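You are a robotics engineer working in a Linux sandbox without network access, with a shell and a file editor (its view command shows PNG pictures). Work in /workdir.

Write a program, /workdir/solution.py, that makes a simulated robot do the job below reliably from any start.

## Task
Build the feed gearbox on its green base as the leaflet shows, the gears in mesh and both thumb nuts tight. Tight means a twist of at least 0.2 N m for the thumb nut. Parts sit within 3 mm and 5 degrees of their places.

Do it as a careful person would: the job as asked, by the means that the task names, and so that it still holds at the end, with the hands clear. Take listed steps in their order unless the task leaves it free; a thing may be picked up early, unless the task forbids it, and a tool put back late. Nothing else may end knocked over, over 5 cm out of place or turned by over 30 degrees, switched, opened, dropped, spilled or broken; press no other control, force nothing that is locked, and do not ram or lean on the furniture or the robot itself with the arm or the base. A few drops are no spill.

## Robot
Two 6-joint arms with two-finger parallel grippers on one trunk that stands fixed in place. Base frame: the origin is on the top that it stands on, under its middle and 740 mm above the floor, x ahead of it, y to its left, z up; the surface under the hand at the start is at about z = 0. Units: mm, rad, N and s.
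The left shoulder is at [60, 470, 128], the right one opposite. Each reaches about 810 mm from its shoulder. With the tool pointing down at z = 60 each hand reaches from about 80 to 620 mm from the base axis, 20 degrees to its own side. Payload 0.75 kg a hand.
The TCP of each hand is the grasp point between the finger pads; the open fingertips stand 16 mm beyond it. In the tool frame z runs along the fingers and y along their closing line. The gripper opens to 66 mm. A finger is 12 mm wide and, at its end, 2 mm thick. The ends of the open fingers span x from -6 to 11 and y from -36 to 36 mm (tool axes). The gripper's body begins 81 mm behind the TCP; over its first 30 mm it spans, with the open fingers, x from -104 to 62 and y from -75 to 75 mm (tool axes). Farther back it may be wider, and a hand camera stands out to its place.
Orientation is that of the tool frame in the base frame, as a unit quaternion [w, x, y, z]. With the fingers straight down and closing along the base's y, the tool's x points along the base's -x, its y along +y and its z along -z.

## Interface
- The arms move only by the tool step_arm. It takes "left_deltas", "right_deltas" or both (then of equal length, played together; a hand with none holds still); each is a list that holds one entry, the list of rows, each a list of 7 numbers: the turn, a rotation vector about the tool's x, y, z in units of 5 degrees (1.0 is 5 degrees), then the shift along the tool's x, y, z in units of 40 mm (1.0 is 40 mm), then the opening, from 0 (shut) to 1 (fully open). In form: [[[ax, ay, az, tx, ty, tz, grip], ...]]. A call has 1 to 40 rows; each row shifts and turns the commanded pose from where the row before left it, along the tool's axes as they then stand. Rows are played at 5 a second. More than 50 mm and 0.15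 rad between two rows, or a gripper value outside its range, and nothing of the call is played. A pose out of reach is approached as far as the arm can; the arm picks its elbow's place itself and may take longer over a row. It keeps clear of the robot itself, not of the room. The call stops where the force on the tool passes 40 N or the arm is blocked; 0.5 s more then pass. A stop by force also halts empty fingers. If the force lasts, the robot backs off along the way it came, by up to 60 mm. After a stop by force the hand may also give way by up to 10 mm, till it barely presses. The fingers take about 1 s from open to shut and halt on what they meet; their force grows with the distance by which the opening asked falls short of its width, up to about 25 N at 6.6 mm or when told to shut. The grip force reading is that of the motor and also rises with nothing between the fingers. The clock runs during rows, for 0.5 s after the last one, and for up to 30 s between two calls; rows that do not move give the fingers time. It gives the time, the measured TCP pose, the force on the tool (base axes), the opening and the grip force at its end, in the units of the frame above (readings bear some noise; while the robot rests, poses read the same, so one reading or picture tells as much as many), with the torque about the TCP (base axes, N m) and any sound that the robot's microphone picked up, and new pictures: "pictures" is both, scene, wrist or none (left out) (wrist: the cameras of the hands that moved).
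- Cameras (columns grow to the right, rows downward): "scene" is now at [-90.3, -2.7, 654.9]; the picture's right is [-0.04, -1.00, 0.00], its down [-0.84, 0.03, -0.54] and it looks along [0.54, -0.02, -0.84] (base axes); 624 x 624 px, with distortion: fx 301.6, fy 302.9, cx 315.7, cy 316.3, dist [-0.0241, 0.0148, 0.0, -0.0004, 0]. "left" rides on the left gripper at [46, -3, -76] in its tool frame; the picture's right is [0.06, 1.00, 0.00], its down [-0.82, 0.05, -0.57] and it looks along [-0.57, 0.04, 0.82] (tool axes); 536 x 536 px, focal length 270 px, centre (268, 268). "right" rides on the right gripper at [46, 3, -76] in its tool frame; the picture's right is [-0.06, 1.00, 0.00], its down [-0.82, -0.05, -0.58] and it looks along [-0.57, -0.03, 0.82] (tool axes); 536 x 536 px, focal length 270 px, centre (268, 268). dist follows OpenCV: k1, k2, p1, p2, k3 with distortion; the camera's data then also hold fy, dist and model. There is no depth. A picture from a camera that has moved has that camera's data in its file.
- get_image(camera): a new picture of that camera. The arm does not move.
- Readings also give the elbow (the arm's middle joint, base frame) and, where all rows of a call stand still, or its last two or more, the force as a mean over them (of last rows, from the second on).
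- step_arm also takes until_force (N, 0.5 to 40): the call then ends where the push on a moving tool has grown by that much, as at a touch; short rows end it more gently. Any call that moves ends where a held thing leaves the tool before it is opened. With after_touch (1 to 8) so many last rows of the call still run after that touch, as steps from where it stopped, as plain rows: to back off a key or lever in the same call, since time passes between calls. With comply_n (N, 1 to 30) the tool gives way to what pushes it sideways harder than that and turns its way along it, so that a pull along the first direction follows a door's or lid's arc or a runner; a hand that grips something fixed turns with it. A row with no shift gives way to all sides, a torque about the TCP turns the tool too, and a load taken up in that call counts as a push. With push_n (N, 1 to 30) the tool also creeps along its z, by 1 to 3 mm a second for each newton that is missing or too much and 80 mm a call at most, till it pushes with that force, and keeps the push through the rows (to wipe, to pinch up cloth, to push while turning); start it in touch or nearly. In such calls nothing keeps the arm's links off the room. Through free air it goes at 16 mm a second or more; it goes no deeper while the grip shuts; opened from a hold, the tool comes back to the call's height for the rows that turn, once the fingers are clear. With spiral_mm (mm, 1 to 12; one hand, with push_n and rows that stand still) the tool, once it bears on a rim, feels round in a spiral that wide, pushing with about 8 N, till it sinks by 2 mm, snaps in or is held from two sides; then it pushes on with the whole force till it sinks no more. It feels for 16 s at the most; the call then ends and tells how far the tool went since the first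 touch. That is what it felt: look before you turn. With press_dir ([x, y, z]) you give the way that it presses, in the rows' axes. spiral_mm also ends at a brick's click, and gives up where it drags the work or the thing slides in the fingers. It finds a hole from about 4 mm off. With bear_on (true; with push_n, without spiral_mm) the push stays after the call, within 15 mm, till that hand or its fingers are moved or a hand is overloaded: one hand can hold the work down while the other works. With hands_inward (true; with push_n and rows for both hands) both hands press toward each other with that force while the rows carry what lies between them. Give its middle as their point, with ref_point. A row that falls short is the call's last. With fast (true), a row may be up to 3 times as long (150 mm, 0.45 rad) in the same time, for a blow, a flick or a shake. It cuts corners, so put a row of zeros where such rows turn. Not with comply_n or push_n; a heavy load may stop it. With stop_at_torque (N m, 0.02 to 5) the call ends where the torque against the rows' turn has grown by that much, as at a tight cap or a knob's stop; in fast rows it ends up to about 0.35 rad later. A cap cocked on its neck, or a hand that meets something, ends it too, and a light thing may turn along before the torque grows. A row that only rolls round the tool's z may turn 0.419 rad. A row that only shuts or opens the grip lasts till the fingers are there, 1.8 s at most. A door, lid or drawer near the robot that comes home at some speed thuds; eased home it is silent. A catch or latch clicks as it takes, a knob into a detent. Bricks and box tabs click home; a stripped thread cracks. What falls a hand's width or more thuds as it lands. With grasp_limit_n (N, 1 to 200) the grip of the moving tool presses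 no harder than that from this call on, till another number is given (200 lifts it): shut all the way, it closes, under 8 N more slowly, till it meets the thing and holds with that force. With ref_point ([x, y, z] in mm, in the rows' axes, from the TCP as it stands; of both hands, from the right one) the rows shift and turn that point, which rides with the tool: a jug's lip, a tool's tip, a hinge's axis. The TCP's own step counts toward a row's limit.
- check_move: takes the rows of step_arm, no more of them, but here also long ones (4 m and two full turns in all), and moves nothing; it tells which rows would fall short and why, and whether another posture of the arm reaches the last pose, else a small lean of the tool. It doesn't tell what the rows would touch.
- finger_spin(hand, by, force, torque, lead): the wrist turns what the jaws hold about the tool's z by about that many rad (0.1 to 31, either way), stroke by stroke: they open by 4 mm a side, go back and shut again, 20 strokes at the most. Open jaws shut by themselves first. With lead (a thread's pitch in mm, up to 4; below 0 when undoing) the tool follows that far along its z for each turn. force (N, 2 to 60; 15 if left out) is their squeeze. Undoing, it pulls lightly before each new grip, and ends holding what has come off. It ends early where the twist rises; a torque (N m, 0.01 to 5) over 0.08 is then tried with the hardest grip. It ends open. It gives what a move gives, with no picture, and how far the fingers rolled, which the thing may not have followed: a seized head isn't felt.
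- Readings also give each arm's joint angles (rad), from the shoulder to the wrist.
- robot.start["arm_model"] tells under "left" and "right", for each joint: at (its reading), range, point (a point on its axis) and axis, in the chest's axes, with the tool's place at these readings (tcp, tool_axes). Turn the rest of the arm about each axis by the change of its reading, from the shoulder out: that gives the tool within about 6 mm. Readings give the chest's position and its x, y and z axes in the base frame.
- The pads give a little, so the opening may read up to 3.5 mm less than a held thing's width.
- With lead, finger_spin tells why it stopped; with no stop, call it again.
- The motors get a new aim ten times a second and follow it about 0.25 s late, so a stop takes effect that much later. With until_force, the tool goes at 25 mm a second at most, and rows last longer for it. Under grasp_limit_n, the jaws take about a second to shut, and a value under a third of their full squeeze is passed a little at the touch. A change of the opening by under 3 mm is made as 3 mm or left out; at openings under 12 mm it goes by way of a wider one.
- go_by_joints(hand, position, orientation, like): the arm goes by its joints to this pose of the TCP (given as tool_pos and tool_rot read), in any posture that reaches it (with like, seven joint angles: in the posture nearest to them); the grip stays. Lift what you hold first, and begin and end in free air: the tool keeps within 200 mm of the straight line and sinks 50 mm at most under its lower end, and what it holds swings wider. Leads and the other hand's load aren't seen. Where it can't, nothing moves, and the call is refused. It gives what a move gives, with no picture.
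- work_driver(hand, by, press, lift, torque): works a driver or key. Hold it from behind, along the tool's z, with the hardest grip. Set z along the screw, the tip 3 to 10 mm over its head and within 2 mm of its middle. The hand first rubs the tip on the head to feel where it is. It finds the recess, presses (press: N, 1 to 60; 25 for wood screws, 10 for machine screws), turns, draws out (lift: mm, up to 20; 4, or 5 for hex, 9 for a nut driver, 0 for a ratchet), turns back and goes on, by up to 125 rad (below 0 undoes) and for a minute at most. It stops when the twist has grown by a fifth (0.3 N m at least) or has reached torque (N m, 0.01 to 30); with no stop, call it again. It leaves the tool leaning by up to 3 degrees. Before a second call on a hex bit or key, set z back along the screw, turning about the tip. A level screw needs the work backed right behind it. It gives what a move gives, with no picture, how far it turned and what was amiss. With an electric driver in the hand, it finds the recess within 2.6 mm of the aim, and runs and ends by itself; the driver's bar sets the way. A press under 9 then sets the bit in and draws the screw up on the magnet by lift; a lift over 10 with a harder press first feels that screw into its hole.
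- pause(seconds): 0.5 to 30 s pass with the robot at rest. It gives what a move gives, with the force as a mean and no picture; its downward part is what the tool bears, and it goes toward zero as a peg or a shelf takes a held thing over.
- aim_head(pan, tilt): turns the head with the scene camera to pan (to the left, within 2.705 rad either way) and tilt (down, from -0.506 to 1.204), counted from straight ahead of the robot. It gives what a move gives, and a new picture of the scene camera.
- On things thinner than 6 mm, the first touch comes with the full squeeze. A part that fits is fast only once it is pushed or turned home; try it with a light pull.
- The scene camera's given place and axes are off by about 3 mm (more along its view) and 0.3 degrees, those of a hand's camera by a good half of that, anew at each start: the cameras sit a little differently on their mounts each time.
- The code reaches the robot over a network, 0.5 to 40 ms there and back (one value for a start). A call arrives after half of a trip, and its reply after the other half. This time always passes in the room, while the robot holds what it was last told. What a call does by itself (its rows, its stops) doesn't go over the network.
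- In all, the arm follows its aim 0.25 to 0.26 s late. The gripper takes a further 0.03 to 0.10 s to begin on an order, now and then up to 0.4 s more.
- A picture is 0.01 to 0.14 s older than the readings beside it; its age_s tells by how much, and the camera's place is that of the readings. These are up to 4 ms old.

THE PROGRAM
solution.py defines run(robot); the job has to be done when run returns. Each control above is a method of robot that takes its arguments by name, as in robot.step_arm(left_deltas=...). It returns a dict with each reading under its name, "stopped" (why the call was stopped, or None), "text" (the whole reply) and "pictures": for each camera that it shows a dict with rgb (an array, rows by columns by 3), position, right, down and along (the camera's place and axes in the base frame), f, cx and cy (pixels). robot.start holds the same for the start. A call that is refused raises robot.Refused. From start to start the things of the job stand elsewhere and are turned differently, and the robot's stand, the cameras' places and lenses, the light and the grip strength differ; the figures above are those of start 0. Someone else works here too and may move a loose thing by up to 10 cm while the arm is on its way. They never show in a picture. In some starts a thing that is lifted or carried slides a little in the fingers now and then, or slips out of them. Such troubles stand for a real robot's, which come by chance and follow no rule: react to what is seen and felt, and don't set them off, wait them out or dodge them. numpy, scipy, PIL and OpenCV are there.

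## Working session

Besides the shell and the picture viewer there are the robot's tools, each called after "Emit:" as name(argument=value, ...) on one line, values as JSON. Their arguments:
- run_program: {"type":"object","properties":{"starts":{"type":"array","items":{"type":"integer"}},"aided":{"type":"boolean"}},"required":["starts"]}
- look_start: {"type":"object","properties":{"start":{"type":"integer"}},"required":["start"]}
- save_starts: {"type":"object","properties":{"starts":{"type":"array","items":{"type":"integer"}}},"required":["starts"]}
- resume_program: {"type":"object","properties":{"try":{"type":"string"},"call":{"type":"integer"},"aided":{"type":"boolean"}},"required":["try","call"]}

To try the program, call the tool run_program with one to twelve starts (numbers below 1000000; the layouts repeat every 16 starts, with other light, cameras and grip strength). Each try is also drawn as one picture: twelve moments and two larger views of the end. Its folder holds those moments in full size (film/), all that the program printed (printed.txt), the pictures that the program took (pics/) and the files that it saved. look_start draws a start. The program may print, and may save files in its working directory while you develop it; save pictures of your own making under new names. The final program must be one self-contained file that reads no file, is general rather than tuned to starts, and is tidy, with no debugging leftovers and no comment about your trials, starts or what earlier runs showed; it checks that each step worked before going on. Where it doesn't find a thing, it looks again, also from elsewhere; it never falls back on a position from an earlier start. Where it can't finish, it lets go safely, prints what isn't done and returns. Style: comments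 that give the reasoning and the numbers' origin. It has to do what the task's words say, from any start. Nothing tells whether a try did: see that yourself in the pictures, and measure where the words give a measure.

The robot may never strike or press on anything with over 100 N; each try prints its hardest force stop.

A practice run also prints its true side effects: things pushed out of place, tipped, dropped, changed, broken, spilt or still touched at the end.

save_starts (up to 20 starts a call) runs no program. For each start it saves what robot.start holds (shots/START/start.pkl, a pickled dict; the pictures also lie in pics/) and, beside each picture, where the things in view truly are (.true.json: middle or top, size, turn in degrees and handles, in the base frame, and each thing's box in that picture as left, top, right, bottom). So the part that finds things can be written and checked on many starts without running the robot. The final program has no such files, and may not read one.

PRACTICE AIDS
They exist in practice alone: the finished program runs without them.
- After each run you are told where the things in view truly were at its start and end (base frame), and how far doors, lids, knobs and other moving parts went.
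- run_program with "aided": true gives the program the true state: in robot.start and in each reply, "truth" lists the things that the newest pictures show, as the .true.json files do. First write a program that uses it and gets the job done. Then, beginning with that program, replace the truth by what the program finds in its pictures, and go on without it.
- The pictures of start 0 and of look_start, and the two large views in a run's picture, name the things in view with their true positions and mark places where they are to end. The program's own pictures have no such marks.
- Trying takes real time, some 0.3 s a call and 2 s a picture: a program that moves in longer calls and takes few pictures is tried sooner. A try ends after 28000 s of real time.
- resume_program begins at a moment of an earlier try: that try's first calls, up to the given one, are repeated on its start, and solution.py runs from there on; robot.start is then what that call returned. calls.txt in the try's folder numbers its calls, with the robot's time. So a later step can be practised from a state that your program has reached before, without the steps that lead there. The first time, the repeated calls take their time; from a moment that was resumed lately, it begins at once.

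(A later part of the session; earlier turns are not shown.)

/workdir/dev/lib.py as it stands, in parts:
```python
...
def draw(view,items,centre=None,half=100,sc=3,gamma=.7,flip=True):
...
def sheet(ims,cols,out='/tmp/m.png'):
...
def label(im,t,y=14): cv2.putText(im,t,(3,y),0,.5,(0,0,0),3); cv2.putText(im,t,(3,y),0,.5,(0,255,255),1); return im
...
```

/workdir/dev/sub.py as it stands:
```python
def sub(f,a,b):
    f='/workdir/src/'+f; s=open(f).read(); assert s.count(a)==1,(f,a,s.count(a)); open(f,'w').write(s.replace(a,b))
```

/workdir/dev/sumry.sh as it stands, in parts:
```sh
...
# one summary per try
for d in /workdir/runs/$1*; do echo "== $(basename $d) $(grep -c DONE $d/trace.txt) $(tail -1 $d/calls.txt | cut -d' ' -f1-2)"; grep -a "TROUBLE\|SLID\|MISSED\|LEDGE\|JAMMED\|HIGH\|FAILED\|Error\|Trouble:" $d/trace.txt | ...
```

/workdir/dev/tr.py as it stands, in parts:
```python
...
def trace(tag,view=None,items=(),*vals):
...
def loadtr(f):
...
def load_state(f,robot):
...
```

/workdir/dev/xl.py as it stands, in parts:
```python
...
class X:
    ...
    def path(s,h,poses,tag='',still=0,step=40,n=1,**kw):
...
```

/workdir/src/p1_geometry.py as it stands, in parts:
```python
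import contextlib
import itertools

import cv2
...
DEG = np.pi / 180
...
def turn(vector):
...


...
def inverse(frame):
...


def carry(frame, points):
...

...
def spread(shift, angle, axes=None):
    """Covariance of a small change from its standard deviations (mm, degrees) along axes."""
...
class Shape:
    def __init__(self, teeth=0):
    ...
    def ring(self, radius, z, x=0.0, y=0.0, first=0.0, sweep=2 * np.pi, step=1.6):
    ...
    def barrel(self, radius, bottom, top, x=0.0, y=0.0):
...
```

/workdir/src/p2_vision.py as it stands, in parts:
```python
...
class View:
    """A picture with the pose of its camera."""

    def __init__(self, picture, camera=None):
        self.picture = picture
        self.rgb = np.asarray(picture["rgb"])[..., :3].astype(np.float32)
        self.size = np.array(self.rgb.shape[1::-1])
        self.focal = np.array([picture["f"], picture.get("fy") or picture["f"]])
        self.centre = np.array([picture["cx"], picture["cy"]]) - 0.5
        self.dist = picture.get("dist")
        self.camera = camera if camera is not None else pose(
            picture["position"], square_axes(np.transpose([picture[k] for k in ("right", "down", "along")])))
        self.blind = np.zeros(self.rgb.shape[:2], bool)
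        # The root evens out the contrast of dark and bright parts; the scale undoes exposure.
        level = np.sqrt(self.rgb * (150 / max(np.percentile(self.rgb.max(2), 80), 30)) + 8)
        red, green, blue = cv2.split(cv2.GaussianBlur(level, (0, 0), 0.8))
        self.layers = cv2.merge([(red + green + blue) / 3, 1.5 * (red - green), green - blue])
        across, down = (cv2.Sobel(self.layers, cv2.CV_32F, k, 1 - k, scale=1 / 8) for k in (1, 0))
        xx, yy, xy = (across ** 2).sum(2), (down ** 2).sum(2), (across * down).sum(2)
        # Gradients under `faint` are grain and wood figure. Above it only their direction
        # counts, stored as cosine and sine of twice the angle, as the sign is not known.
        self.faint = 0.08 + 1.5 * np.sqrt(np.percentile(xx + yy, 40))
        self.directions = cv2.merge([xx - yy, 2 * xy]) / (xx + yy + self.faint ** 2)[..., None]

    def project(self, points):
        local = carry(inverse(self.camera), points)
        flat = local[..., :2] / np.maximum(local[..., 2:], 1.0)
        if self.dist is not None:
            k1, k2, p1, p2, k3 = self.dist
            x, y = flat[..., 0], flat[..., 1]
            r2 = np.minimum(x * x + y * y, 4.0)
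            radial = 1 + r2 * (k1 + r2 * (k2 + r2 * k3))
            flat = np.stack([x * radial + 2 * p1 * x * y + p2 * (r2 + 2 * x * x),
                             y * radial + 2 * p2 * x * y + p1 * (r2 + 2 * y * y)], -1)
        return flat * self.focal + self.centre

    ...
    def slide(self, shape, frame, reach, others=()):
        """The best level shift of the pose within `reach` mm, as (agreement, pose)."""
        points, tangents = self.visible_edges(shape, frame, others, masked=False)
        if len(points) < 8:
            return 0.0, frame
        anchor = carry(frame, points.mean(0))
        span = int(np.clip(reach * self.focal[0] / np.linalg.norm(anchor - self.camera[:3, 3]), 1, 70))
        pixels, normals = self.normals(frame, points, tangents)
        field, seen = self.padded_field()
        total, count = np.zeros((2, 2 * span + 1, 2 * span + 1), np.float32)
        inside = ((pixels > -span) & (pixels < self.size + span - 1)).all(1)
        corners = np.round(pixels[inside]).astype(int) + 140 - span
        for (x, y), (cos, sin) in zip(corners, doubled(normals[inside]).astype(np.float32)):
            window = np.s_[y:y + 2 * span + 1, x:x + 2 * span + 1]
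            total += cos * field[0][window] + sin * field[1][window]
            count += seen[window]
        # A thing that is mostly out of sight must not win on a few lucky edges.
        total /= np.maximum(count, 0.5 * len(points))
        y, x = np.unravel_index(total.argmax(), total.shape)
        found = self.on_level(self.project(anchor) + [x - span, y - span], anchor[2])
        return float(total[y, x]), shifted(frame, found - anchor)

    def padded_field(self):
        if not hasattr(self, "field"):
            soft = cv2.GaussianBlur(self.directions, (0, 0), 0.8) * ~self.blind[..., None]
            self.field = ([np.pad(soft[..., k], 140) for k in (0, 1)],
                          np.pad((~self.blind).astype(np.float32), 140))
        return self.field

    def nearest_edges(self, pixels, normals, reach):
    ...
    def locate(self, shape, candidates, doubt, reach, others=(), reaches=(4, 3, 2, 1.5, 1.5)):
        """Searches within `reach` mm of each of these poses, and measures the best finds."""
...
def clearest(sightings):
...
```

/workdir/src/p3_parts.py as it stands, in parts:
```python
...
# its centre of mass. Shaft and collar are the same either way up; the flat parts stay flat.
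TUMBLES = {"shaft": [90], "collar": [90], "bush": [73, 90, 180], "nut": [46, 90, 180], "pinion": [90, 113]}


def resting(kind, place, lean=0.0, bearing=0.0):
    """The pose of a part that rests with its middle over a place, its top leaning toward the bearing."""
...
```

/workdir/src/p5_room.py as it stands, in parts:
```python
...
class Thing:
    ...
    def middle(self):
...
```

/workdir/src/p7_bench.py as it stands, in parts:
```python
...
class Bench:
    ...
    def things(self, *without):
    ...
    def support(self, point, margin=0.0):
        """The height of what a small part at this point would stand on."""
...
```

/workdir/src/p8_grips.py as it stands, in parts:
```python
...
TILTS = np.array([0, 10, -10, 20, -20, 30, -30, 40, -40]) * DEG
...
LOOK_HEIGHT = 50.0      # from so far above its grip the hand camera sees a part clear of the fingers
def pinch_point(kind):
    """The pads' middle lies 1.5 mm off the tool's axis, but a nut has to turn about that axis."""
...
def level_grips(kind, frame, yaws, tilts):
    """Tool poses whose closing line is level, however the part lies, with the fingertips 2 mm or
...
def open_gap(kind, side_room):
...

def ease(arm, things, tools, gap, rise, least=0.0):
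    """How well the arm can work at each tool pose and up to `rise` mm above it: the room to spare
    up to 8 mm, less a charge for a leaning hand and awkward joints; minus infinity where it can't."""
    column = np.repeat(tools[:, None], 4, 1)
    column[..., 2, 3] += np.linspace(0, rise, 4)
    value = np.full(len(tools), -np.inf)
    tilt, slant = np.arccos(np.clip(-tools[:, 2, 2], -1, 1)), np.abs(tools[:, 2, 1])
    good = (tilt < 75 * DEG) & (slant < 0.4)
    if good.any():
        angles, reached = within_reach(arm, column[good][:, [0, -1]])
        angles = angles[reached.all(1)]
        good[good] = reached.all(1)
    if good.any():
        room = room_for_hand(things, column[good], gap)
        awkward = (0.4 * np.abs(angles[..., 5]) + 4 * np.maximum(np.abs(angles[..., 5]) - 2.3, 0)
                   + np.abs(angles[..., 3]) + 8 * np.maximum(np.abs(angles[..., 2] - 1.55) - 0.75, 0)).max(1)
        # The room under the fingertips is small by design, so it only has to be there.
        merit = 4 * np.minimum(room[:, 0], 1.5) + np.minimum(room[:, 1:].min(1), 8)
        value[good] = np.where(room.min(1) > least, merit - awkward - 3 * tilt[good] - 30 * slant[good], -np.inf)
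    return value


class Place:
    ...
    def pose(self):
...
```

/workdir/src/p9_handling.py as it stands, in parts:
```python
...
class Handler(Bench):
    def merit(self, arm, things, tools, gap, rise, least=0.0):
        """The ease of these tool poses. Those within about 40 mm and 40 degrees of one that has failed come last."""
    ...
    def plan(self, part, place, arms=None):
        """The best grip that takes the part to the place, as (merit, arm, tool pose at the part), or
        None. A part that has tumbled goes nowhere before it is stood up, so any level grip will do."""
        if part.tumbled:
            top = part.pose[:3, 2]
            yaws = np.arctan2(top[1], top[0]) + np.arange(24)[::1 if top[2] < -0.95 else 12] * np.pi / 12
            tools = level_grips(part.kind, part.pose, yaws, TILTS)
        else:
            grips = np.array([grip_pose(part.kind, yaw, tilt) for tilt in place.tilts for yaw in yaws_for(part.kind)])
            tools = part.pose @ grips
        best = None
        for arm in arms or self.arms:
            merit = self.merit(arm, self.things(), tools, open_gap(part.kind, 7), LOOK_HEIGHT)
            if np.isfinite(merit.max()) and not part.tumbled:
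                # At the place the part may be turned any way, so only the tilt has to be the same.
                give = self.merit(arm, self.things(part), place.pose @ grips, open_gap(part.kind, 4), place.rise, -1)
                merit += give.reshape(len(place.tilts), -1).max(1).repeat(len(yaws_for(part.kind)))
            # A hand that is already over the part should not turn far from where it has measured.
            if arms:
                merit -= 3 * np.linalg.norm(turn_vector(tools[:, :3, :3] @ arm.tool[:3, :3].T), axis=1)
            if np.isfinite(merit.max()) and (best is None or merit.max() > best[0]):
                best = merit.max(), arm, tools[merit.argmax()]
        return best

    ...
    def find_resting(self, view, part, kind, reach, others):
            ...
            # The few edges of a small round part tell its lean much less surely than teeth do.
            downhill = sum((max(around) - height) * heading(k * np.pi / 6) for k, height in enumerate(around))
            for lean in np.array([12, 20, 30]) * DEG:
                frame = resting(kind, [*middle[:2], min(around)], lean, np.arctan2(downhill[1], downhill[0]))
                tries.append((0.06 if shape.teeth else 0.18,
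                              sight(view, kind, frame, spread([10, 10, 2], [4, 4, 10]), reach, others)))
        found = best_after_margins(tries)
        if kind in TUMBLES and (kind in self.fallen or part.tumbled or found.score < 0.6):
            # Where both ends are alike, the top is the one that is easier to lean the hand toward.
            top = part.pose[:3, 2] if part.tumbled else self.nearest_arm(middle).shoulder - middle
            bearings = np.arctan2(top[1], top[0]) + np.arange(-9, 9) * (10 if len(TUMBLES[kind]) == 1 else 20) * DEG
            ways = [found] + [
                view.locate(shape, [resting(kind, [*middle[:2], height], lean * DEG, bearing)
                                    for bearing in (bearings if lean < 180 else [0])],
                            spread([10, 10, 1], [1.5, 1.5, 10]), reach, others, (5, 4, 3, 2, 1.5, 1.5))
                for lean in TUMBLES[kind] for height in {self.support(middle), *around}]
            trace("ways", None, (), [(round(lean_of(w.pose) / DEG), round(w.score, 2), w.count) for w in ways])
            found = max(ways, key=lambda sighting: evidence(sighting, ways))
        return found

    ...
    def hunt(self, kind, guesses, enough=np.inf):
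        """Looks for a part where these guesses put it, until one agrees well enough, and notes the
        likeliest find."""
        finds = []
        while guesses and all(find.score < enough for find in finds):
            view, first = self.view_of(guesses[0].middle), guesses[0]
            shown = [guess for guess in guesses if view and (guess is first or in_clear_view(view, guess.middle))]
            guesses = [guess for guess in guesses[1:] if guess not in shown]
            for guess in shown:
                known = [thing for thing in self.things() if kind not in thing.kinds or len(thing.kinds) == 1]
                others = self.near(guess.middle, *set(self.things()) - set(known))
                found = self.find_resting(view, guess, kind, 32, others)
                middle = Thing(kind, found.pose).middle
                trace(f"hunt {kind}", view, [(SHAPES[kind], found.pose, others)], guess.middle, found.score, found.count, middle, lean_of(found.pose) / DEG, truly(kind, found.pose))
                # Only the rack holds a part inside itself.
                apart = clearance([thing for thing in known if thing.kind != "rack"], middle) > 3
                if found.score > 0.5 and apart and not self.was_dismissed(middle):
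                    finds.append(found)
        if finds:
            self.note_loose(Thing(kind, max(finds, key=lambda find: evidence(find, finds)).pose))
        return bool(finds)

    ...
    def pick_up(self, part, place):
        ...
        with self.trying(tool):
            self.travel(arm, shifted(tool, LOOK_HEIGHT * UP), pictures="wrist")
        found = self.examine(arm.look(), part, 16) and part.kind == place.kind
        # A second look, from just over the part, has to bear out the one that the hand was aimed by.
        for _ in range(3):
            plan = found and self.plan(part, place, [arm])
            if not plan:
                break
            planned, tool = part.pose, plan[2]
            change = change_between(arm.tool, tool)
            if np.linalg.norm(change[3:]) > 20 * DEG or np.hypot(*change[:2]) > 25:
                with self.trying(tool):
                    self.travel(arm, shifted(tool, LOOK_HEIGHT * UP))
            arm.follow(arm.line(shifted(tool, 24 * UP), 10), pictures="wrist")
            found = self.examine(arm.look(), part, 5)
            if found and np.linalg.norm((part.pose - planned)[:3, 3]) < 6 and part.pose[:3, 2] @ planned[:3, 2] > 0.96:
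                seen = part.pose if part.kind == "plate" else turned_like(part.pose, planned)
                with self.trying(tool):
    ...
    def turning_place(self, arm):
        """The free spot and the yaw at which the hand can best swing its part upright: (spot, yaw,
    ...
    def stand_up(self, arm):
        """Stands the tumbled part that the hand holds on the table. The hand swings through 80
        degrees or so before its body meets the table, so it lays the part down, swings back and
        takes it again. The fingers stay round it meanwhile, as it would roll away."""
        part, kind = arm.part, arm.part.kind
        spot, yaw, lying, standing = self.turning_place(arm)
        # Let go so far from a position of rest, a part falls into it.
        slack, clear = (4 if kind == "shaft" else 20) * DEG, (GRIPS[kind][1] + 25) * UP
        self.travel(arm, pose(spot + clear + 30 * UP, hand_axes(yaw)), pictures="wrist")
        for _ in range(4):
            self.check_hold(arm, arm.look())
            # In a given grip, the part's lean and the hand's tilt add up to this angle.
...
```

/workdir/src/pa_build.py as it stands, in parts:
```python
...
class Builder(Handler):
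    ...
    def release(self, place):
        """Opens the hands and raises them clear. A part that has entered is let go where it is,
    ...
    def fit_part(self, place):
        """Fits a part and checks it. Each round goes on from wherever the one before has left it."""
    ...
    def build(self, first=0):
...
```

```bash
cd /workdir; for s in 50 51; do grep -a "DROP\|hunt\|examine\|TROUBLE\|suspects\|laid\|closed" runs/025_start$s/trace.txt | sed 's/  */ /g' | cut -c1-140 | sed -n '4,36p'; echo; done
```

```text
018 c28 DROP shaft [283.98 238.71 121.35]
019 c30 TROUBLE it slipped out of the fingers
020 c34 suspects [[285, 270, 4], [286, 199, 0], [240, 203, 22], [262, 352, 20], [301, 283, 20], [284, 238, 20]]
024 c38 hunt shaft [285.31 270.22 37.42] 0.29 171 [308.57 259.57 25.76] 90.15 T[-24, -47, -20] tilt 90
026 c38 hunt shaft [240.61 203.76 55.4 ] 0.43 95 [238.16 190.17 6.73] 89.13 T[47, 23, -1] tilt 90
028 c38 hunt shaft [301.46 283.48 53.4 ] 0.29 171 [308.52 259.68 25.91] 90.13 T[-24, -47, -20] tilt 90
030 c38 hunt shaft [284.76 239. 53.4 ] 0.50 183 [279.34 216.28 26.01] 90.00 T[6, -3, -20] tilt 90
032 c39 hunt shaft [286.23 199.07 33.4 ] 0.39 172 [281.25 207.51 7.11] 88.85 T[4, 5, -1] tilt 90
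034 c40 hunt shaft [262.89 352.91 53.4 ] 0.32 155 [277.96 361.34 24.82] 91.55 T[44, -38, 13] tilt 0
037 c43 examine shaft shaft 0.58 125 [312.72 195.54 7.24] 91.57 T[4, 7, 0] tilt 90
041 c47 examine shaft shaft 0.63 98 [317.73 315.83 3.89] 0.29 T[4, 7, 1] tilt 0
043 c48 examine shaft shaft 0.70 104 [317.28 316.01 4.03] 0.08 T[5, 7, 1] tilt 0
044 c52 closed 10.70 [0.29 0.02 0.07]
058 c69 examine shaft shaft 0.68 98 [349.66 361.45 3.88] 0.07 T[4, 7, 1] tilt 0
060 c70 examine shaft shaft 0.74 104 [349.27 361.5 3.94] 0.38 T[5, 7, 1] tilt 0
061 c73 closed 10.70 [-0.78 -0.1 -0.27]
063 c76 DROP shaft [329.09 268.34 120.7 ]
064 c78 TROUBLE it slipped out of the fingers
065 c82 suspects [[349, 361, 3], [387, 394, 0], [326, 256, 0], [349, 242, 0], [259, 352, 20], [329, 268, 0]]
069 c86 hunt shaft [349.49 361.5 37.34] 0.31 169 [366.54 343.5 26.05] 89.91 T[-10, -88, -20] tilt 90
071 c86 hunt shaft [387.76 394.15 33.4 ] 0.39 76 [373.61 375.15 5.97] 90.00 T[-17, -119, 0] tilt 90
073 c87 hunt shaft [326.05 256.8 33.4 ] 0.71 181 [354.99 248.36 3.12] 92.56 T[2, 8, 3] tilt 90
075 c87 hunt shaft [349.94 242.86 33.4 ] 0.64 103 [348.68 252.47 4.55] 91.07 T[8, 4, 1] tilt 90
077 c87 hunt shaft [329.59 268.04 33.4 ] 0.71 181 [354.99 248.39 3.03] 92.46 T[2, 8, 3] tilt 90
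079 c88 hunt shaft [259.04 352.91 53.4 ] 0.32 169 [257.45 333.86 25.04] 91.31 T[28, -121, -19] tilt 90
084 c93 examine nut nut 0.78 105 shaft 0.33 120 [87.9 19.1 0.82] 0.48 T[5, 6, 0] tilt 0
087 c96 examine nut nut 0.73 112 shaft 0.13 181 [ 286.77 -165.41 9.7 ] 0.54 T[6, 7, 1] tilt 0
089 c100 TROUBLE no hand can get at it
093 c106 TROUBLE no hand can get at it
097 c112 TROUBLE no hand can get at it
101 c118 TROUBLE no hand can get at it
105 c124 TROUBLE no hand can get at it
109 c130 TROUBLE no hand can get at it

019 c28 DROP shaft [327.96 194.44 120.87]
020 c30 TROUBLE it slipped out of the fingers
021 c34 suspects [[327, 226, 3], [302, 67, 0], [365, 250, 0], [328, 194, 0]]
025 c38 hunt shaft [327.19 226.54 37.3 ] 0.21 104 [312.21 249.52 26.06] 89.78 T[-16, 32, 12] tilt 0
027 c38 hunt shaft [365.86 250.82 33.4 ] 0.48 24 [343.8 235.61 5.88] 90.15 T[-48, 46, 32] tilt 0
029 c38 hunt shaft [328.96 194.32 33.4 ] 0.50 65 [337.14 200.65 6.07] 89.87 T[-41, 81, 32] tilt 0
031 c39 hunt shaft [302.16 67.68 33.4 ] 0.56 108 [309.41 60.75 25.91] 90.04 T[16, 14, -20] tilt 90
035 c43 examine shaft shaft 0.62 98 [299.55 274.97 4.02] 0.57 T[-3, 7, 1] tilt 0
037 c44 examine shaft shaft 0.69 104 [298.44 275.71 3.29] 0.10 T[-2, 6, 1] tilt 0
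038 c48 closed 10.60 [0.51 0.26 1.35]
052 c66 examine shaft shaft 0.62 98 [270.55 323.67 3.71] 0.27 T[-3, 6, 1] tilt 0
054 c67 examine shaft shaft 0.71 104 [270.47 323.74 3.2 ] 0.09 T[-3, 6, 1] tilt 0
055 c71 closed 10.90 [1.03 0.53 0.5 ]
057 c74 DROP shaft [280.49 296.04 129.89]
058 c76 TROUBLE it slipped out of the fingers
059 c80 suspects [[270, 323, 3], [302, 356, 0], [233, 314, 20], [272, 289, 20], [280, 295, 20]]
063 c84 hunt shaft [270.43 323.78 36.6 ] 0.45 173 [263. 312.85 25.29] 91.06 T[-2, 3, 1] tilt 90
065 c84 hunt shaft [302.16 356.33 33.4 ] 0.92 34 [294.39 332.09 6.03] 89.97 T[-33, -16, 20] tilt 90
067 c84 hunt shaft [233.97 314.33 53.4 ] 0.42 175 [254.04 308.48 25.07] 91.06 T[7, 8, 1] tilt 90
069 c84 hunt shaft [272.54 289.26 53.4 ] 0.46 179 [266.05 308.5 26.29] 91.44 T[-5, 7, 0] tilt 90
071 c84 hunt shaft [280.76 295.2 53.4 ] 0.47 183 [266.11 308.51 26.28] 91.61 T[-5, 7, 0] tilt 90
076 c89 examine nut nut 0.68 108 shaft 0.30 68 [ 321.52 -156.83 11.14] 0.16 T[0, 6, -1] tilt 0
079 c92 examine nut nut 0.70 109 shaft 0.19 122 [ 418.75 -106.61 1.27] 0.60 T[1, 6, -1] tilt 0
083 c95 examine nut nut 0.50 186 shaft 0.43 156 [251.73 314.44 33.27] 88.91 T[164, -423, -24] tilt 0
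087 c98 examine nut nut 0.59 183 shaft 0.44 151 [247.87 315.68 32.79] 87.26 T[167, -423, -24] tilt 0
091 c102 examine nut nut 0.55 128 shaft 0.35 122 [290.93 41.72 35.58] 92.20 T[40, -193, -16] tilt 0
093 c105 TROUBLE no hand can get at it
099 c111 examine nut nut 0.21 128 shaft 0.21 122 [ 261.83 -567.29 6.17] 45.49 T[56, 412, 7] tilt 0
101 c114 TROUBLE no hand can get at it
105 c120 TROUBLE no hand can get at it
109 c126 TROUBLE no hand can get at it
113 c132 TROUBLE no hand can get at it
117 c138 TROUBLE no hand can get at it
```

```bash
cd /workdir; python3 - <<'E'
import cv2,numpy as np,glob
ims=[cv2.imread(sorted(glob.glob(f'/workdir/runs/025_start{s}/pics/*scene.png'))[-1])[130:480,40:420] for s in (50,51)]
cv2.imwrite('/tmp/m.png',cv2.resize(np.hstack(ims),None,fx=2,fy=2,interpolation=cv2.INTER_CUBIC))
E
```

```text
(no output)
```

View /tmp/m.png

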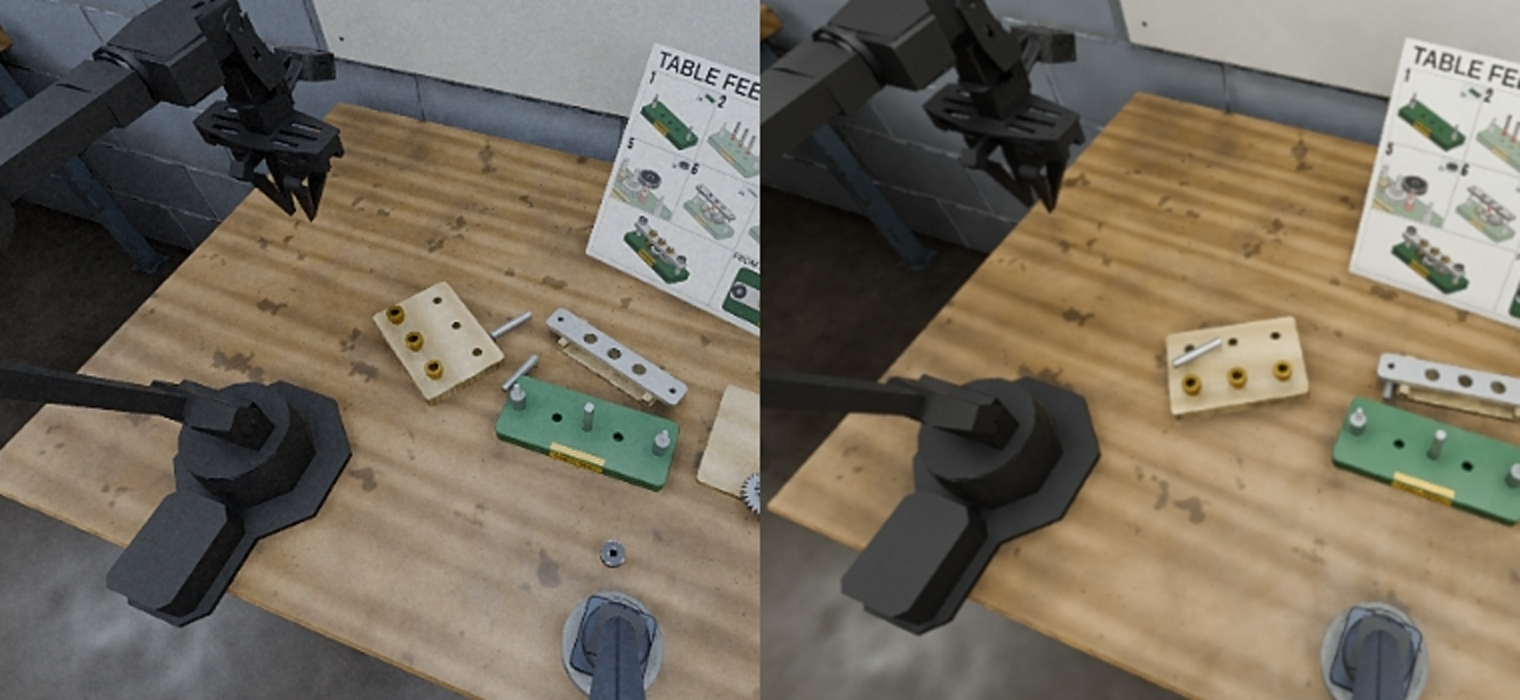

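```bash
cd /workdir; cat > /tmp/v1.py <<'E'
for f in('lib','aid','tr'): exec(open(f'/workdir/dev/{f}.py').read())
ims=[]
for a in sys.argv[1:]:
    d,n=a.split(':');v,p=loadtr(f'/workdir/runs/{d}/tr/{int(n):03d}.pkl');k,F=p['items'][0]
    c=Thing(k,F).middle;ims.append(label(draw(v,[(SHAPES[k],F)],c,65,4),a))
sheet(ims,3)
E
python3 /tmp/v1.py 025_start50:30 025_start50:32 025_start50:37 025_start50:73 025_start51:63 025_start51:71
```

```text
(no output)
```

View /tmp/m.png

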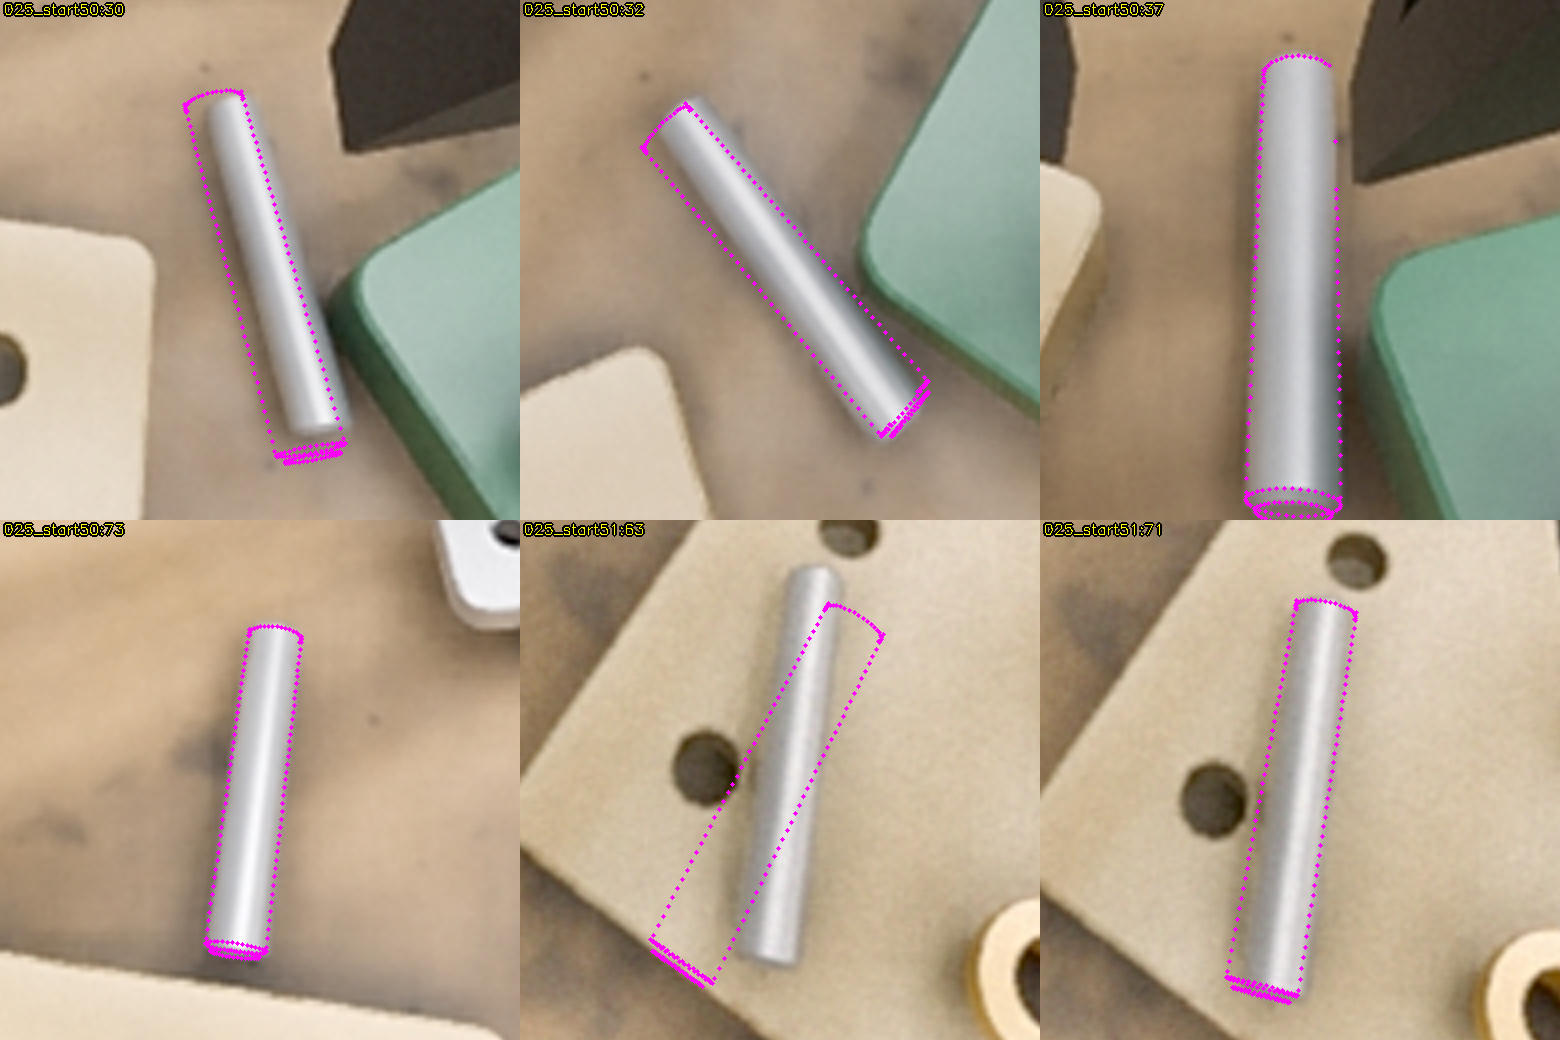

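```bash
cd /workdir; python3 - <<'E'
exec(open('/workdir/dev/sub.py').read())
sub('p2_vision.py','''    def __init__(self, picture, camera=None):''','''    def __init__(self, picture, camera=None, hues_only=False):''')
sub('p2_vision.py','''        across, down = (cv2.Sobel''','''        if hues_only:
            self.layers = 16 * cv2.merge([np.log(red / green), np.log(green / blue)])
        across, down = (cv2.Sobel''')
sub('p2_vision.py','''    def project(self, points):''','''    @functools.cached_property
    def hues(self):
        """The same view without light and shade, which blur the outline of a lying shaft."""
        view = View(self.picture, self.camera, hues_only=True)
        view.blind = self.blind
        return view

    def project(self, points):''')
sub('p2_vision.py','''    def padded_field(self):
        if not hasattr(self, "field"):
            soft = cv2.GaussianBlur(self.directions, (0, 0), 0.8) * ~self.blind[..., None]
            self.field = ([np.pad(soft[..., k], 140) for k in (0, 1)],
                          np.pad((~self.blind).astype(np.float32), 140))
        return self.field
''','''    @functools.cached_property
    def padded_field(self):
        soft = cv2.GaussianBlur(self.directions, (0, 0), 0.8) * ~self.blind[..., None]
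        return [np.pad(soft[..., k], 140) for k in (0, 1)], np.pad((~self.blind).astype(np.float32), 140)
''')
sub('p2_vision.py','self.padded_field()','self.padded_field')
sub('p1_geometry.py','import contextlib\n','import contextlib\nimport functools\n')
E
cat > /tmp/q4.py <<'E'
for f in('lib','aid','tr'): exec(open(f'/workdir/dev/{f}.py').read())
ims=[];sh=Shape().barrel(6,0,68).ring(5.4,68,step=1.6).ring(5.4,0,step=1.6)
for a in sys.argv[1:]:
    d,n=a.split(':');v,p=loadtr(f'/workdir/runs/{d}/tr/{int(n):03d}.pkl');k,F=p['items'][0]
    c=Thing(k,F).middle;t=time.time()
    R=[v.hues.locate(sh,[resting('shaft',[*c[:2],h],np.pi/2,b) for b in np.arange(36)*5*DEG],spread([10,10,.5],[.5,.5,10]),30,(),(5,4,3,2,1.5,1.5)) for h in (0,20)]
    f=clearest(R);print(a,[(round(r.score,2),r.count) for r in R],Thing(k,f.pose).middle,round(time.time()-t,1))
    ims.append(label(draw(v,[(sh,f.pose)],c,65,3),a))
sheet(ims,4)
E
python3 /tmp/q4.py 025_start50:30 025_start50:32 025_start50:37 025_start50:73 025_start51:63 025_start51:71 024_start50:26 025_start51:31 025_start50:34 025_start51:25 025_start50:71 025_start51:29
```

```text
025_start50:30 [(0.82, 114), (0.65, 114)] [281.37 205.46   5.76] 0.2
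025_start50:32 [(0.81, 108), (0.62, 106)] [280.3  206.36   5.75] 0.2
025_start50:37 [(0.83, 102), (0.52, 100)] [281.   206.64   6.41] 0.2
025_start50:73 [(0.83, 114), (0.76, 114)] [353.51 249.07   6.06] 0.2
025_start51:63 [(0.67, 114), (0.62, 114)] [266.55 306.18   5.77] 0.2
025_start51:71 [(0.67, 114), (0.61, 114)] [266.58 306.13   5.78] 0.2
024_start50:26 [(0.73, 112), (0.54, 107)] [234.5  233.25   5.61] 0.2
025_start51:31 [(0.48, 114), (0.48, 111)] [307.42  25.07  26.02] 0.2
025_start50:34 [(0.3, 113), (0.31, 106)] [256.48 379.94  25.99] 0.2
025_start51:25 [(0.33, 106), (0.34, 106)] [342.4  265.21  26.05] 0.2
025_start50:71 [(0.32, 115), (0.4, 106)] [360.68 344.65  26.02] 0.2
025_start51:29 [(0.34, 105), (0.34, 104)] [330.47 203.72  26.03] 0.2
```

View /tmp/m.png

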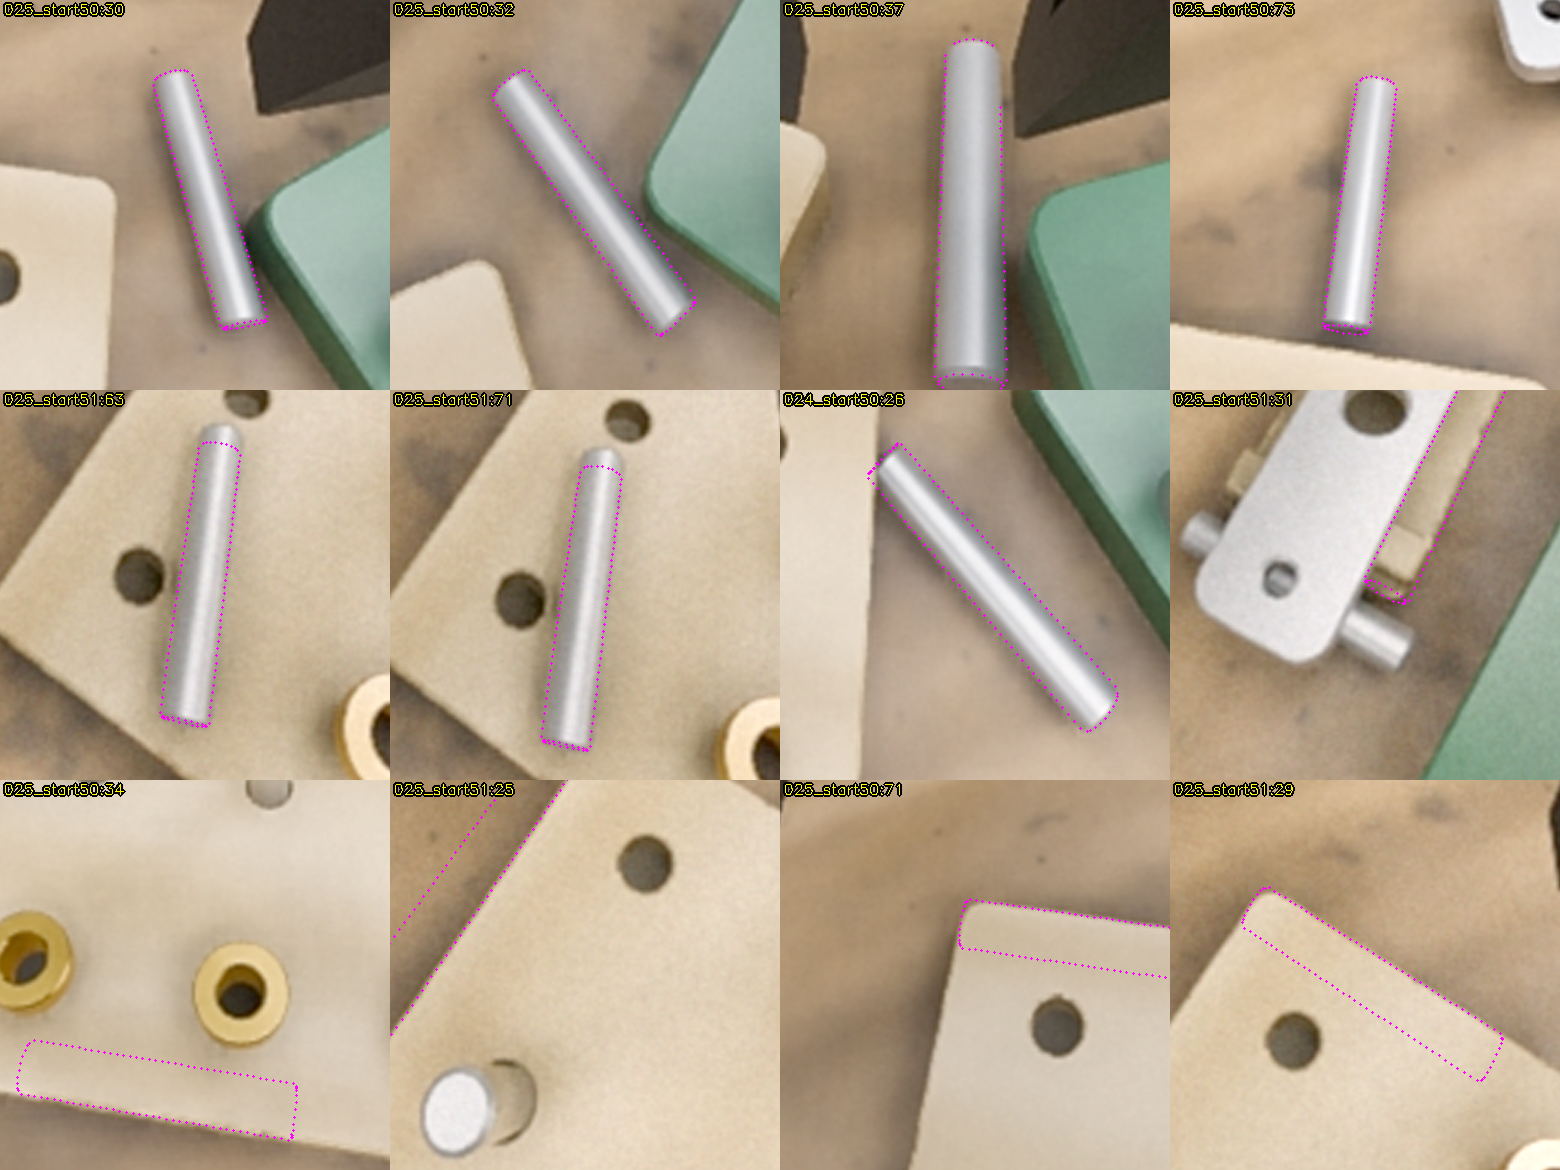

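```bash
cd /workdir; cat > /tmp/e10.py <<'E'
exec(open('/workdir/dev/sub.py').read())
sub('p3_parts.py','''"pinion": [90, 113]}
''','''"pinion": [90, 113]}
LYING_SHAFT = Shape().barrel(6, 0, 68).ring(5.4, 68).ring(5.4, 0)      # its bare outline
END_FOR_END = pose(68 * UP, turn([0, np.pi, 0]))
''')
s=open('/workdir/src/p9_handling.py').read()
a=s.index('            # Where both ends are alike');b=s.index('            trace("ways"')
s=s[:a]+'''            # Where both ends are alike, half a turn of bearings is enough.
            bearings = np.arctan2(part.pose[1, 2], part.pose[0, 2]) + np.arange(-18, 18) * (5 if len(TUMBLES[kind]) == 1 else 10) * DEG
            source, outline = (view.hues, LYING_SHAFT) if kind == "shaft" else (view, shape)
            ways = [found] + [
                source.locate(outline, [resting(kind, [*middle[:2], height], lean * DEG, bearing)
                                        for bearing in (bearings if lean < 180 else [0])],
                              spread([10, 10, 0.5], [0.7, 0.7, 10]), reach, others, (5, 4, 3, 2, 1.5, 1.5))
                for lean in TUMBLES[kind] for height in {self.support(middle), *around}]
'''+s[b:]
s=s.replace('''            tools = level_grips(part.kind, part.pose, yaws, TILTS)
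''','''            ends = [part.pose] + [part.pose @ END_FOR_END] * (part.kind == "shaft")
            tools = np.vstack([level_grips(part.kind, frame, yaws, TILTS) for frame in ends])
''')
s=s.replace("merit = self.merit(arm, self.things(), tools, open_gap(part.kind, 7), LOOK_HEIGHT)","merit = self.merit(arm, self.things(), tools, taking_gap(part), LOOK_HEIGHT)")
s=s.replace('''            planned, tool = part.pose, plan[2]
''','''            planned, tool, arm.opening = part.pose, plan[2], taking_gap(part)
''')
s=s.replace('''        spot, yaw, lying, standing = self.turning_place(arm)
''','''        if kind == "shaft" and carry(inverse(arm.hold), pinch_point(kind))[2] < 34:
            arm.hold = arm.first_hold = arm.hold @ END_FOR_END      # the end that is held becomes its top
        spot, yaw, lying, standing = self.turning_place(arm)
''')
s=s.replace("if found.score > 0.5 and apart and","if found.score > 0.55 and found.count > 45 and apart and")
open('/workdir/src/p9_handling.py','w').write(s)
sub('p8_grips.py','''def ease(''','''def taking_gap(part):
    """A part that has fallen often lies close to something else."""
    return open_gap(part.kind, 4 if part.tumbled else 7)


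def ease(''')
E
python3 /tmp/e10.py; grep -n "carry(arm.hold, GRIPS" src/p9_handling.py; sed -n '/def find_resting/,/return found/p' src/p9_handling.py | tail -16; ls runs/025_start50/ck runs/025_start51/ck
```

```text
208:        arm.hold[1, 3] -= carry(arm.hold, GRIPS[part.kind][1] * UP)[1]    # closing has centred it
                frame = resting(kind, [*middle[:2], min(around)], lean, np.arctan2(downhill[1], downhill[0]))
                tries.append((0.06 if shape.teeth else 0.18,
                              sight(view, kind, frame, spread([10, 10, 2], [4, 4, 10]), reach, others)))
        found = best_after_margins(tries)
        if kind in TUMBLES and (kind in self.fallen or part.tumbled or found.score < 0.6):
            # Where both ends are alike, half a turn of bearings is enough.
            bearings = np.arctan2(part.pose[1, 2], part.pose[0, 2]) + np.arange(-18, 18) * (5 if len(TUMBLES[kind]) == 1 else 10) * DEG
            source, outline = (view.hues, LYING_SHAFT) if kind == "shaft" else (view, shape)
            ways = [found] + [
                source.locate(outline, [resting(kind, [*middle[:2], height], lean * DEG, bearing)
                                        for bearing in (bearings if lean < 180 else [0])],
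                              spread([10, 10, 0.5], [0.7, 0.7, 10]), reach, others, (5, 4, 3, 2, 1.5, 1.5))
                for lean in TUMBLES[kind] for height in {self.support(middle), *around}]
            trace("ways", None, (), [(round(lean_of(w.pose) / DEG), round(w.score, 2), w.count) for w in ways])
            found = max(ways, key=lambda sighting: evidence(sighting, ways))
        return found
runs/025_start50/ck:
019_step0.pkl
030_trouble.pkl
065_step1.pkl
078_trouble.pkl
100_trouble.pkl
106_trouble.pkl
112_trouble.pkl
118_trouble.pkl
124_trouble.pkl
130_trouble.pkl
136_trouble.pkl

runs/025_start51/ck:
019_step0.pkl
030_trouble.pkl
062_step1.pkl
076_trouble.pkl
105_trouble.pkl
114_trouble.pkl
120_trouble.pkl
126_trouble.pkl
132_trouble.pkl
138_trouble.pkl
144_trouble.pkl
```

```bash
cd /workdir; cat > dev/res.py <<'E'
exec(open('/workdir/dev/drop.py').read().split('def run(')[0])
def run(robot):
    robot=Spy(robot);b,*rest=load_state(CK,robot);CALLS[0]=int(os.path.basename(CK)[:3])
    b.__class__=Dropper if DROP else Builder
    if not hasattr(b,'rng'): b.rng=np.random.default_rng(1)
    try:
        if rest:
            place=rest[0];place.tilts=TILTS[:1] if place.kind=='nut' else TILTS
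            b.release(place);b.fit_part(place)
        if UPTO>len(b.fitted):
            del STEPS[UPTO:];b.build(len(b.fitted))
    except Exception:
        import traceback;trace('EXC',None,(),traceback.format_exc()[-700:])
E
cat > dev/mkres.sh <<'E'
#!/bin/bash
# mkres.sh RUN CKFILE DROP UPTO
(echo "CK='/workdir/runs/$1/ck/$2.pkl';DROP=${3:-0};UPTO=${4:-13}"; cat /workdir/dev/res.py) > /workdir/solution.py
E
chmod +x dev/mkres.sh; dev/mkres.sh 025_start50 078_trouble 0 3
```

```text
(no output)
```

Emit:
resume_program(try="025_start50", call=78, aided=true)

```text
start 50: the program ran to its end; ended at 430 s after 122 calls; force stops 0; side effects: none; picture: runs/026_start50/film.png
truly, at the start (base frame, mm): gear shaft middle [354.0, 368.0, 38.0], turned -125.0 degrees; flanged bush middle [302.0, 405.0, 30.0], turned -125.0 degrees; gear shaft middle [322.0, 323.0, 38.0], turned -125.0 degrees; flanged bush middle [270.0, 359.0, 30.0], turned -125.0 degrees; gear shaft middle [289.0, 277.0, 38.0], turned -125.0 degrees; flanged bush middle [237.0, 314.0, 30.0], turned -125.0 degrees; small pinion middle [161.0, -291.0, 13.0], turned 157.0 degrees; double gear middle [219.0, -125.0, 23.0], turned 91.0 degrees; spacer collar middle [401.0, -142.0, 7.0], turned -88.0 degrees; output gear middle [274.0, -350.0, 6.0], turned -134.0 degrees; bearing plate middle [344.0, 99.0, 25.0], turned -109.0 degrees; thumb nut middle [293.0, -158.0, 19.0], turned 174.0 degrees; thumb nut middle [93.0, 25.0, 9.0], turned 27.0 degrees; gear board middle [281.0, -154.0, 5.0], turned -94.0 degrees; plate rest middle [344.0, 99.0, 10.0], turned -109.0 degrees; gearbox base middle [230.0, 100.0, 35.0], turned -90.0 degrees
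truly, at the end (base frame, mm): gear shaft middle [230.0, 140.0, 40.0], turned -93.0 degrees; flanged bush middle [301.0, 406.0, 30.0], turned -125.0 degrees; gear shaft middle [230.0, 100.0, 40.0], turned -150.0 degrees; flanged bush middle [269.0, 360.0, 30.0], turned -125.0 degrees; gear shaft middle [230.0, 60.0, 40.0], turned 52.0 degrees; flanged bush middle [236.0, 314.0, 30.0], turned -125.0 degrees; small pinion middle [161.0, -291.0, 13.0], turned 157.0 degrees; double gear middle [219.0, -125.0, 23.0], turned 91.0 degrees; spacer collar middle [401.0, -142.0, 7.0], turned -88.0 degrees; output gear middle [274.0, -350.0, 6.0], turned -134.0 degrees; bearing plate middle [344.0, 99.0, 25.0], turned -109.0 degrees; thumb nut middle [293.0, -158.0, 19.0], turned 174.0 degrees; thumb nut middle [93.0, 25.0, 9.0], turned 27.0 degrees; shaft board middle [295.0, 341.0, 10.0], turned -125.0 degrees; gear board middle [281.0, -154.0, 5.0], turned -94.0 degrees; gearbox base middle [230.0, 100.0, 35.0], turned -90.0 degrees
Trouble with the shaft: it slipped out of the fingers.
```

```bash
cd /workdir; grep -a "hunt\|examine\|TROUBLE\|suspects\|laid\|closed\|SLID\|EXC" runs/026_start50/trace.txt | sed 's/  */ /g' | cut -c1-170 | head -50
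```

```text
001 c82 suspects [[349, 361, 3], [387, 394, 0], [326, 256, 0], [349, 242, 0], [289, 395, 20], [329, 268, 0]]
003 c83 hunt shaft [349.49 361.5 37.34] 0.40 106 [360.69 344.69 26.05] 89.98 T[-4, -89, -20] tilt 90
005 c83 hunt shaft [387.76 394.15 33.4 ] 0.43 59 [375.4 373.99 5.99] 90.00 T[-18, -118, 0] tilt 90
007 c84 hunt shaft [326.05 256.8 33.4 ] 0.74 108 [349.91 250.93 6.12] 89.64 T[7, 5, 0] tilt 90
009 c84 hunt shaft [349.94 242.86 33.4 ] 0.81 108 [352.47 249.27 5.99] 89.97 T[5, 7, 0] tilt 90
011 c84 hunt shaft [329.59 268.04 33.4 ] 0.74 108 [349.91 250.94 6.08] 89.66 T[7, 5, 0] tilt 90
013 c85 hunt shaft [289.89 395.33 53.4 ] 0.43 111 [312.74 414.34 26.12] 89.73 T[44, -158, -20] tilt 90
016 c88 examine shaft shaft 0.83 104 [312.09 196.07 6.25] 90.09 T[5, 6, 0] tilt 90
018 c89 examine shaft shaft 0.83 107 [311.82 195.85 6.52] 89.51 T[5, 6, -1] tilt 90
019 c92 closed 10.70 [ 0.16 -0.86 0.56]
022 c97 laid 89.07 90.00 -0.93 [-40. 30.] [-40. 60.] [450. 325. 0.] 0.00 [-0.53 0.08 -2.16] T[5, 7, 0] tilt 90
024 c99 examine shaft shaft 0.75 110 [416.35 325.03 5.11] 91.04 T[6, 7, 2] tilt 90
025 c106 closed 10.70 [-0.02 2.06 -2.18]
026 c107 TROUBLE it slipped out of the fingers
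027 c111 suspects [[416, 325, 5], [284, 199, 0], [467, 324, 0], [435, 324, 0], [473, 331, 0]]
029 c113 hunt shaft [449.74 324.79 4.5 ] 0.87 110 [455.53 330.27 6.06] 89.82 T[4, 7, 0] tilt 90
031 c113 hunt shaft [467.39 324.48 33.4 ] 0.87 110 [455.52 330.27 6.11] 89.82 T[4, 7, 0] tilt 90
033 c113 hunt shaft [435.53 324.48 33.4 ] 0.87 110 [455.53 330.27 6.04] 89.79 T[4, 7, 0] tilt 90
035 c113 hunt shaft [473.18 331.86 33.4 ] 0.87 110 [455.53 330.26 6.08] 89.86 T[4, 7, 0] tilt 90
037 c114 hunt shaft [284.24 199.07 33.4 ] 0.34 106 [277.08 158.7 6.01] 90.00 T[-47, -59, 34] tilt 0
040 c117 examine shaft shaft 0.81 100 [324.23 268.32 6.52] 89.22 T[5, 6, -1] tilt 90
042 c119 examine shaft shaft 0.82 96 [324.31 268.09 6.37] 89.55 T[5, 6, -1] tilt 90
043 c122 closed 10.70 [-0.23 -1.1 0.59]
046 c127 laid 88.38 90.00 -1.62 [-40. 30.] [-55. 55.] [425. 250. 0.] 0.52 [-1.73 -0.29 -1.66] T[5, 7, 0] tilt 90
048 c129 examine shaft shaft 0.61 107 [395.72 234.82 5.27] 90.95 T[6, 7, 1] tilt 90
049 c136 closed 10.40 [-0.1 -0.65 -2.18]
050 c137 hold shaft 0.38 0.70 SLID [-1.46 -0.23 -2.3 0.26 3.43 0.07] 10.40 T[5, 7, 0] tilt 89
051 c140 laid 54.42 0.00 54.42 [-40. 30.] [-55. 55.] [425. 250. 0.] 0.52 [-0.54 1.25 -1.21] T[3, 5, 1] tilt 4
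054 c146 examine shaft shaft 0.73 128 [426.77 248.41 0.73] 0.21 T[4, 7, 0] tilt 0
056 c147 examine shaft shaft 0.72 134 [425.99 249. 1.3 ] 0.06 T[5, 7, -1] tilt 0
057 c150 closed 10.70 [ 0.63 -0.37 -0.32]
070 c162 examine shaft shaft 0.85 98 [422.72 330.34 6.34] 89.71 T[4, 7, -1] tilt 90
072 c163 examine shaft shaft 0.84 94 [422.18 330.54 6.37] 89.74 T[4, 6, -1] tilt 90
073 c166 closed 10.70 [-0.6 -0.34 0.09]
076 c171 laid -90.96 -90.00 -0.96 [-40. 40.] [-55. 60.] [425. 275. 0.] 0.52 [-0.31 0.27 -0.46] T[4, 6, 0] tilt 90
078 c173 examine shaft shaft 0.70 65 [457.39 288.79 6.35] 89.71 T[3, 5, -1] tilt 90
079 c176 closed 10.70 [-0.37 0.68 -0.8 ]
081 c180 laid -49.88 -0.00 -49.88 [-40. 40.] [-55. 60.] [425. 275. 0.] 0.52 [ 0.37 -0.1 -1.03] T[4, 7, 1] tilt 179
084 c186 examine shaft shaft 0.70 128 [423.98 274.86 0.25] 0.23 T[5, 7, 0] tilt 180
086 c187 examine shaft shaft 0.74 134 [424.24 274.84 0.34] 0.14 T[5, 7, 0] tilt 180
087 c190 closed 10.70 [ 0.67 -0.42 0.91]
```

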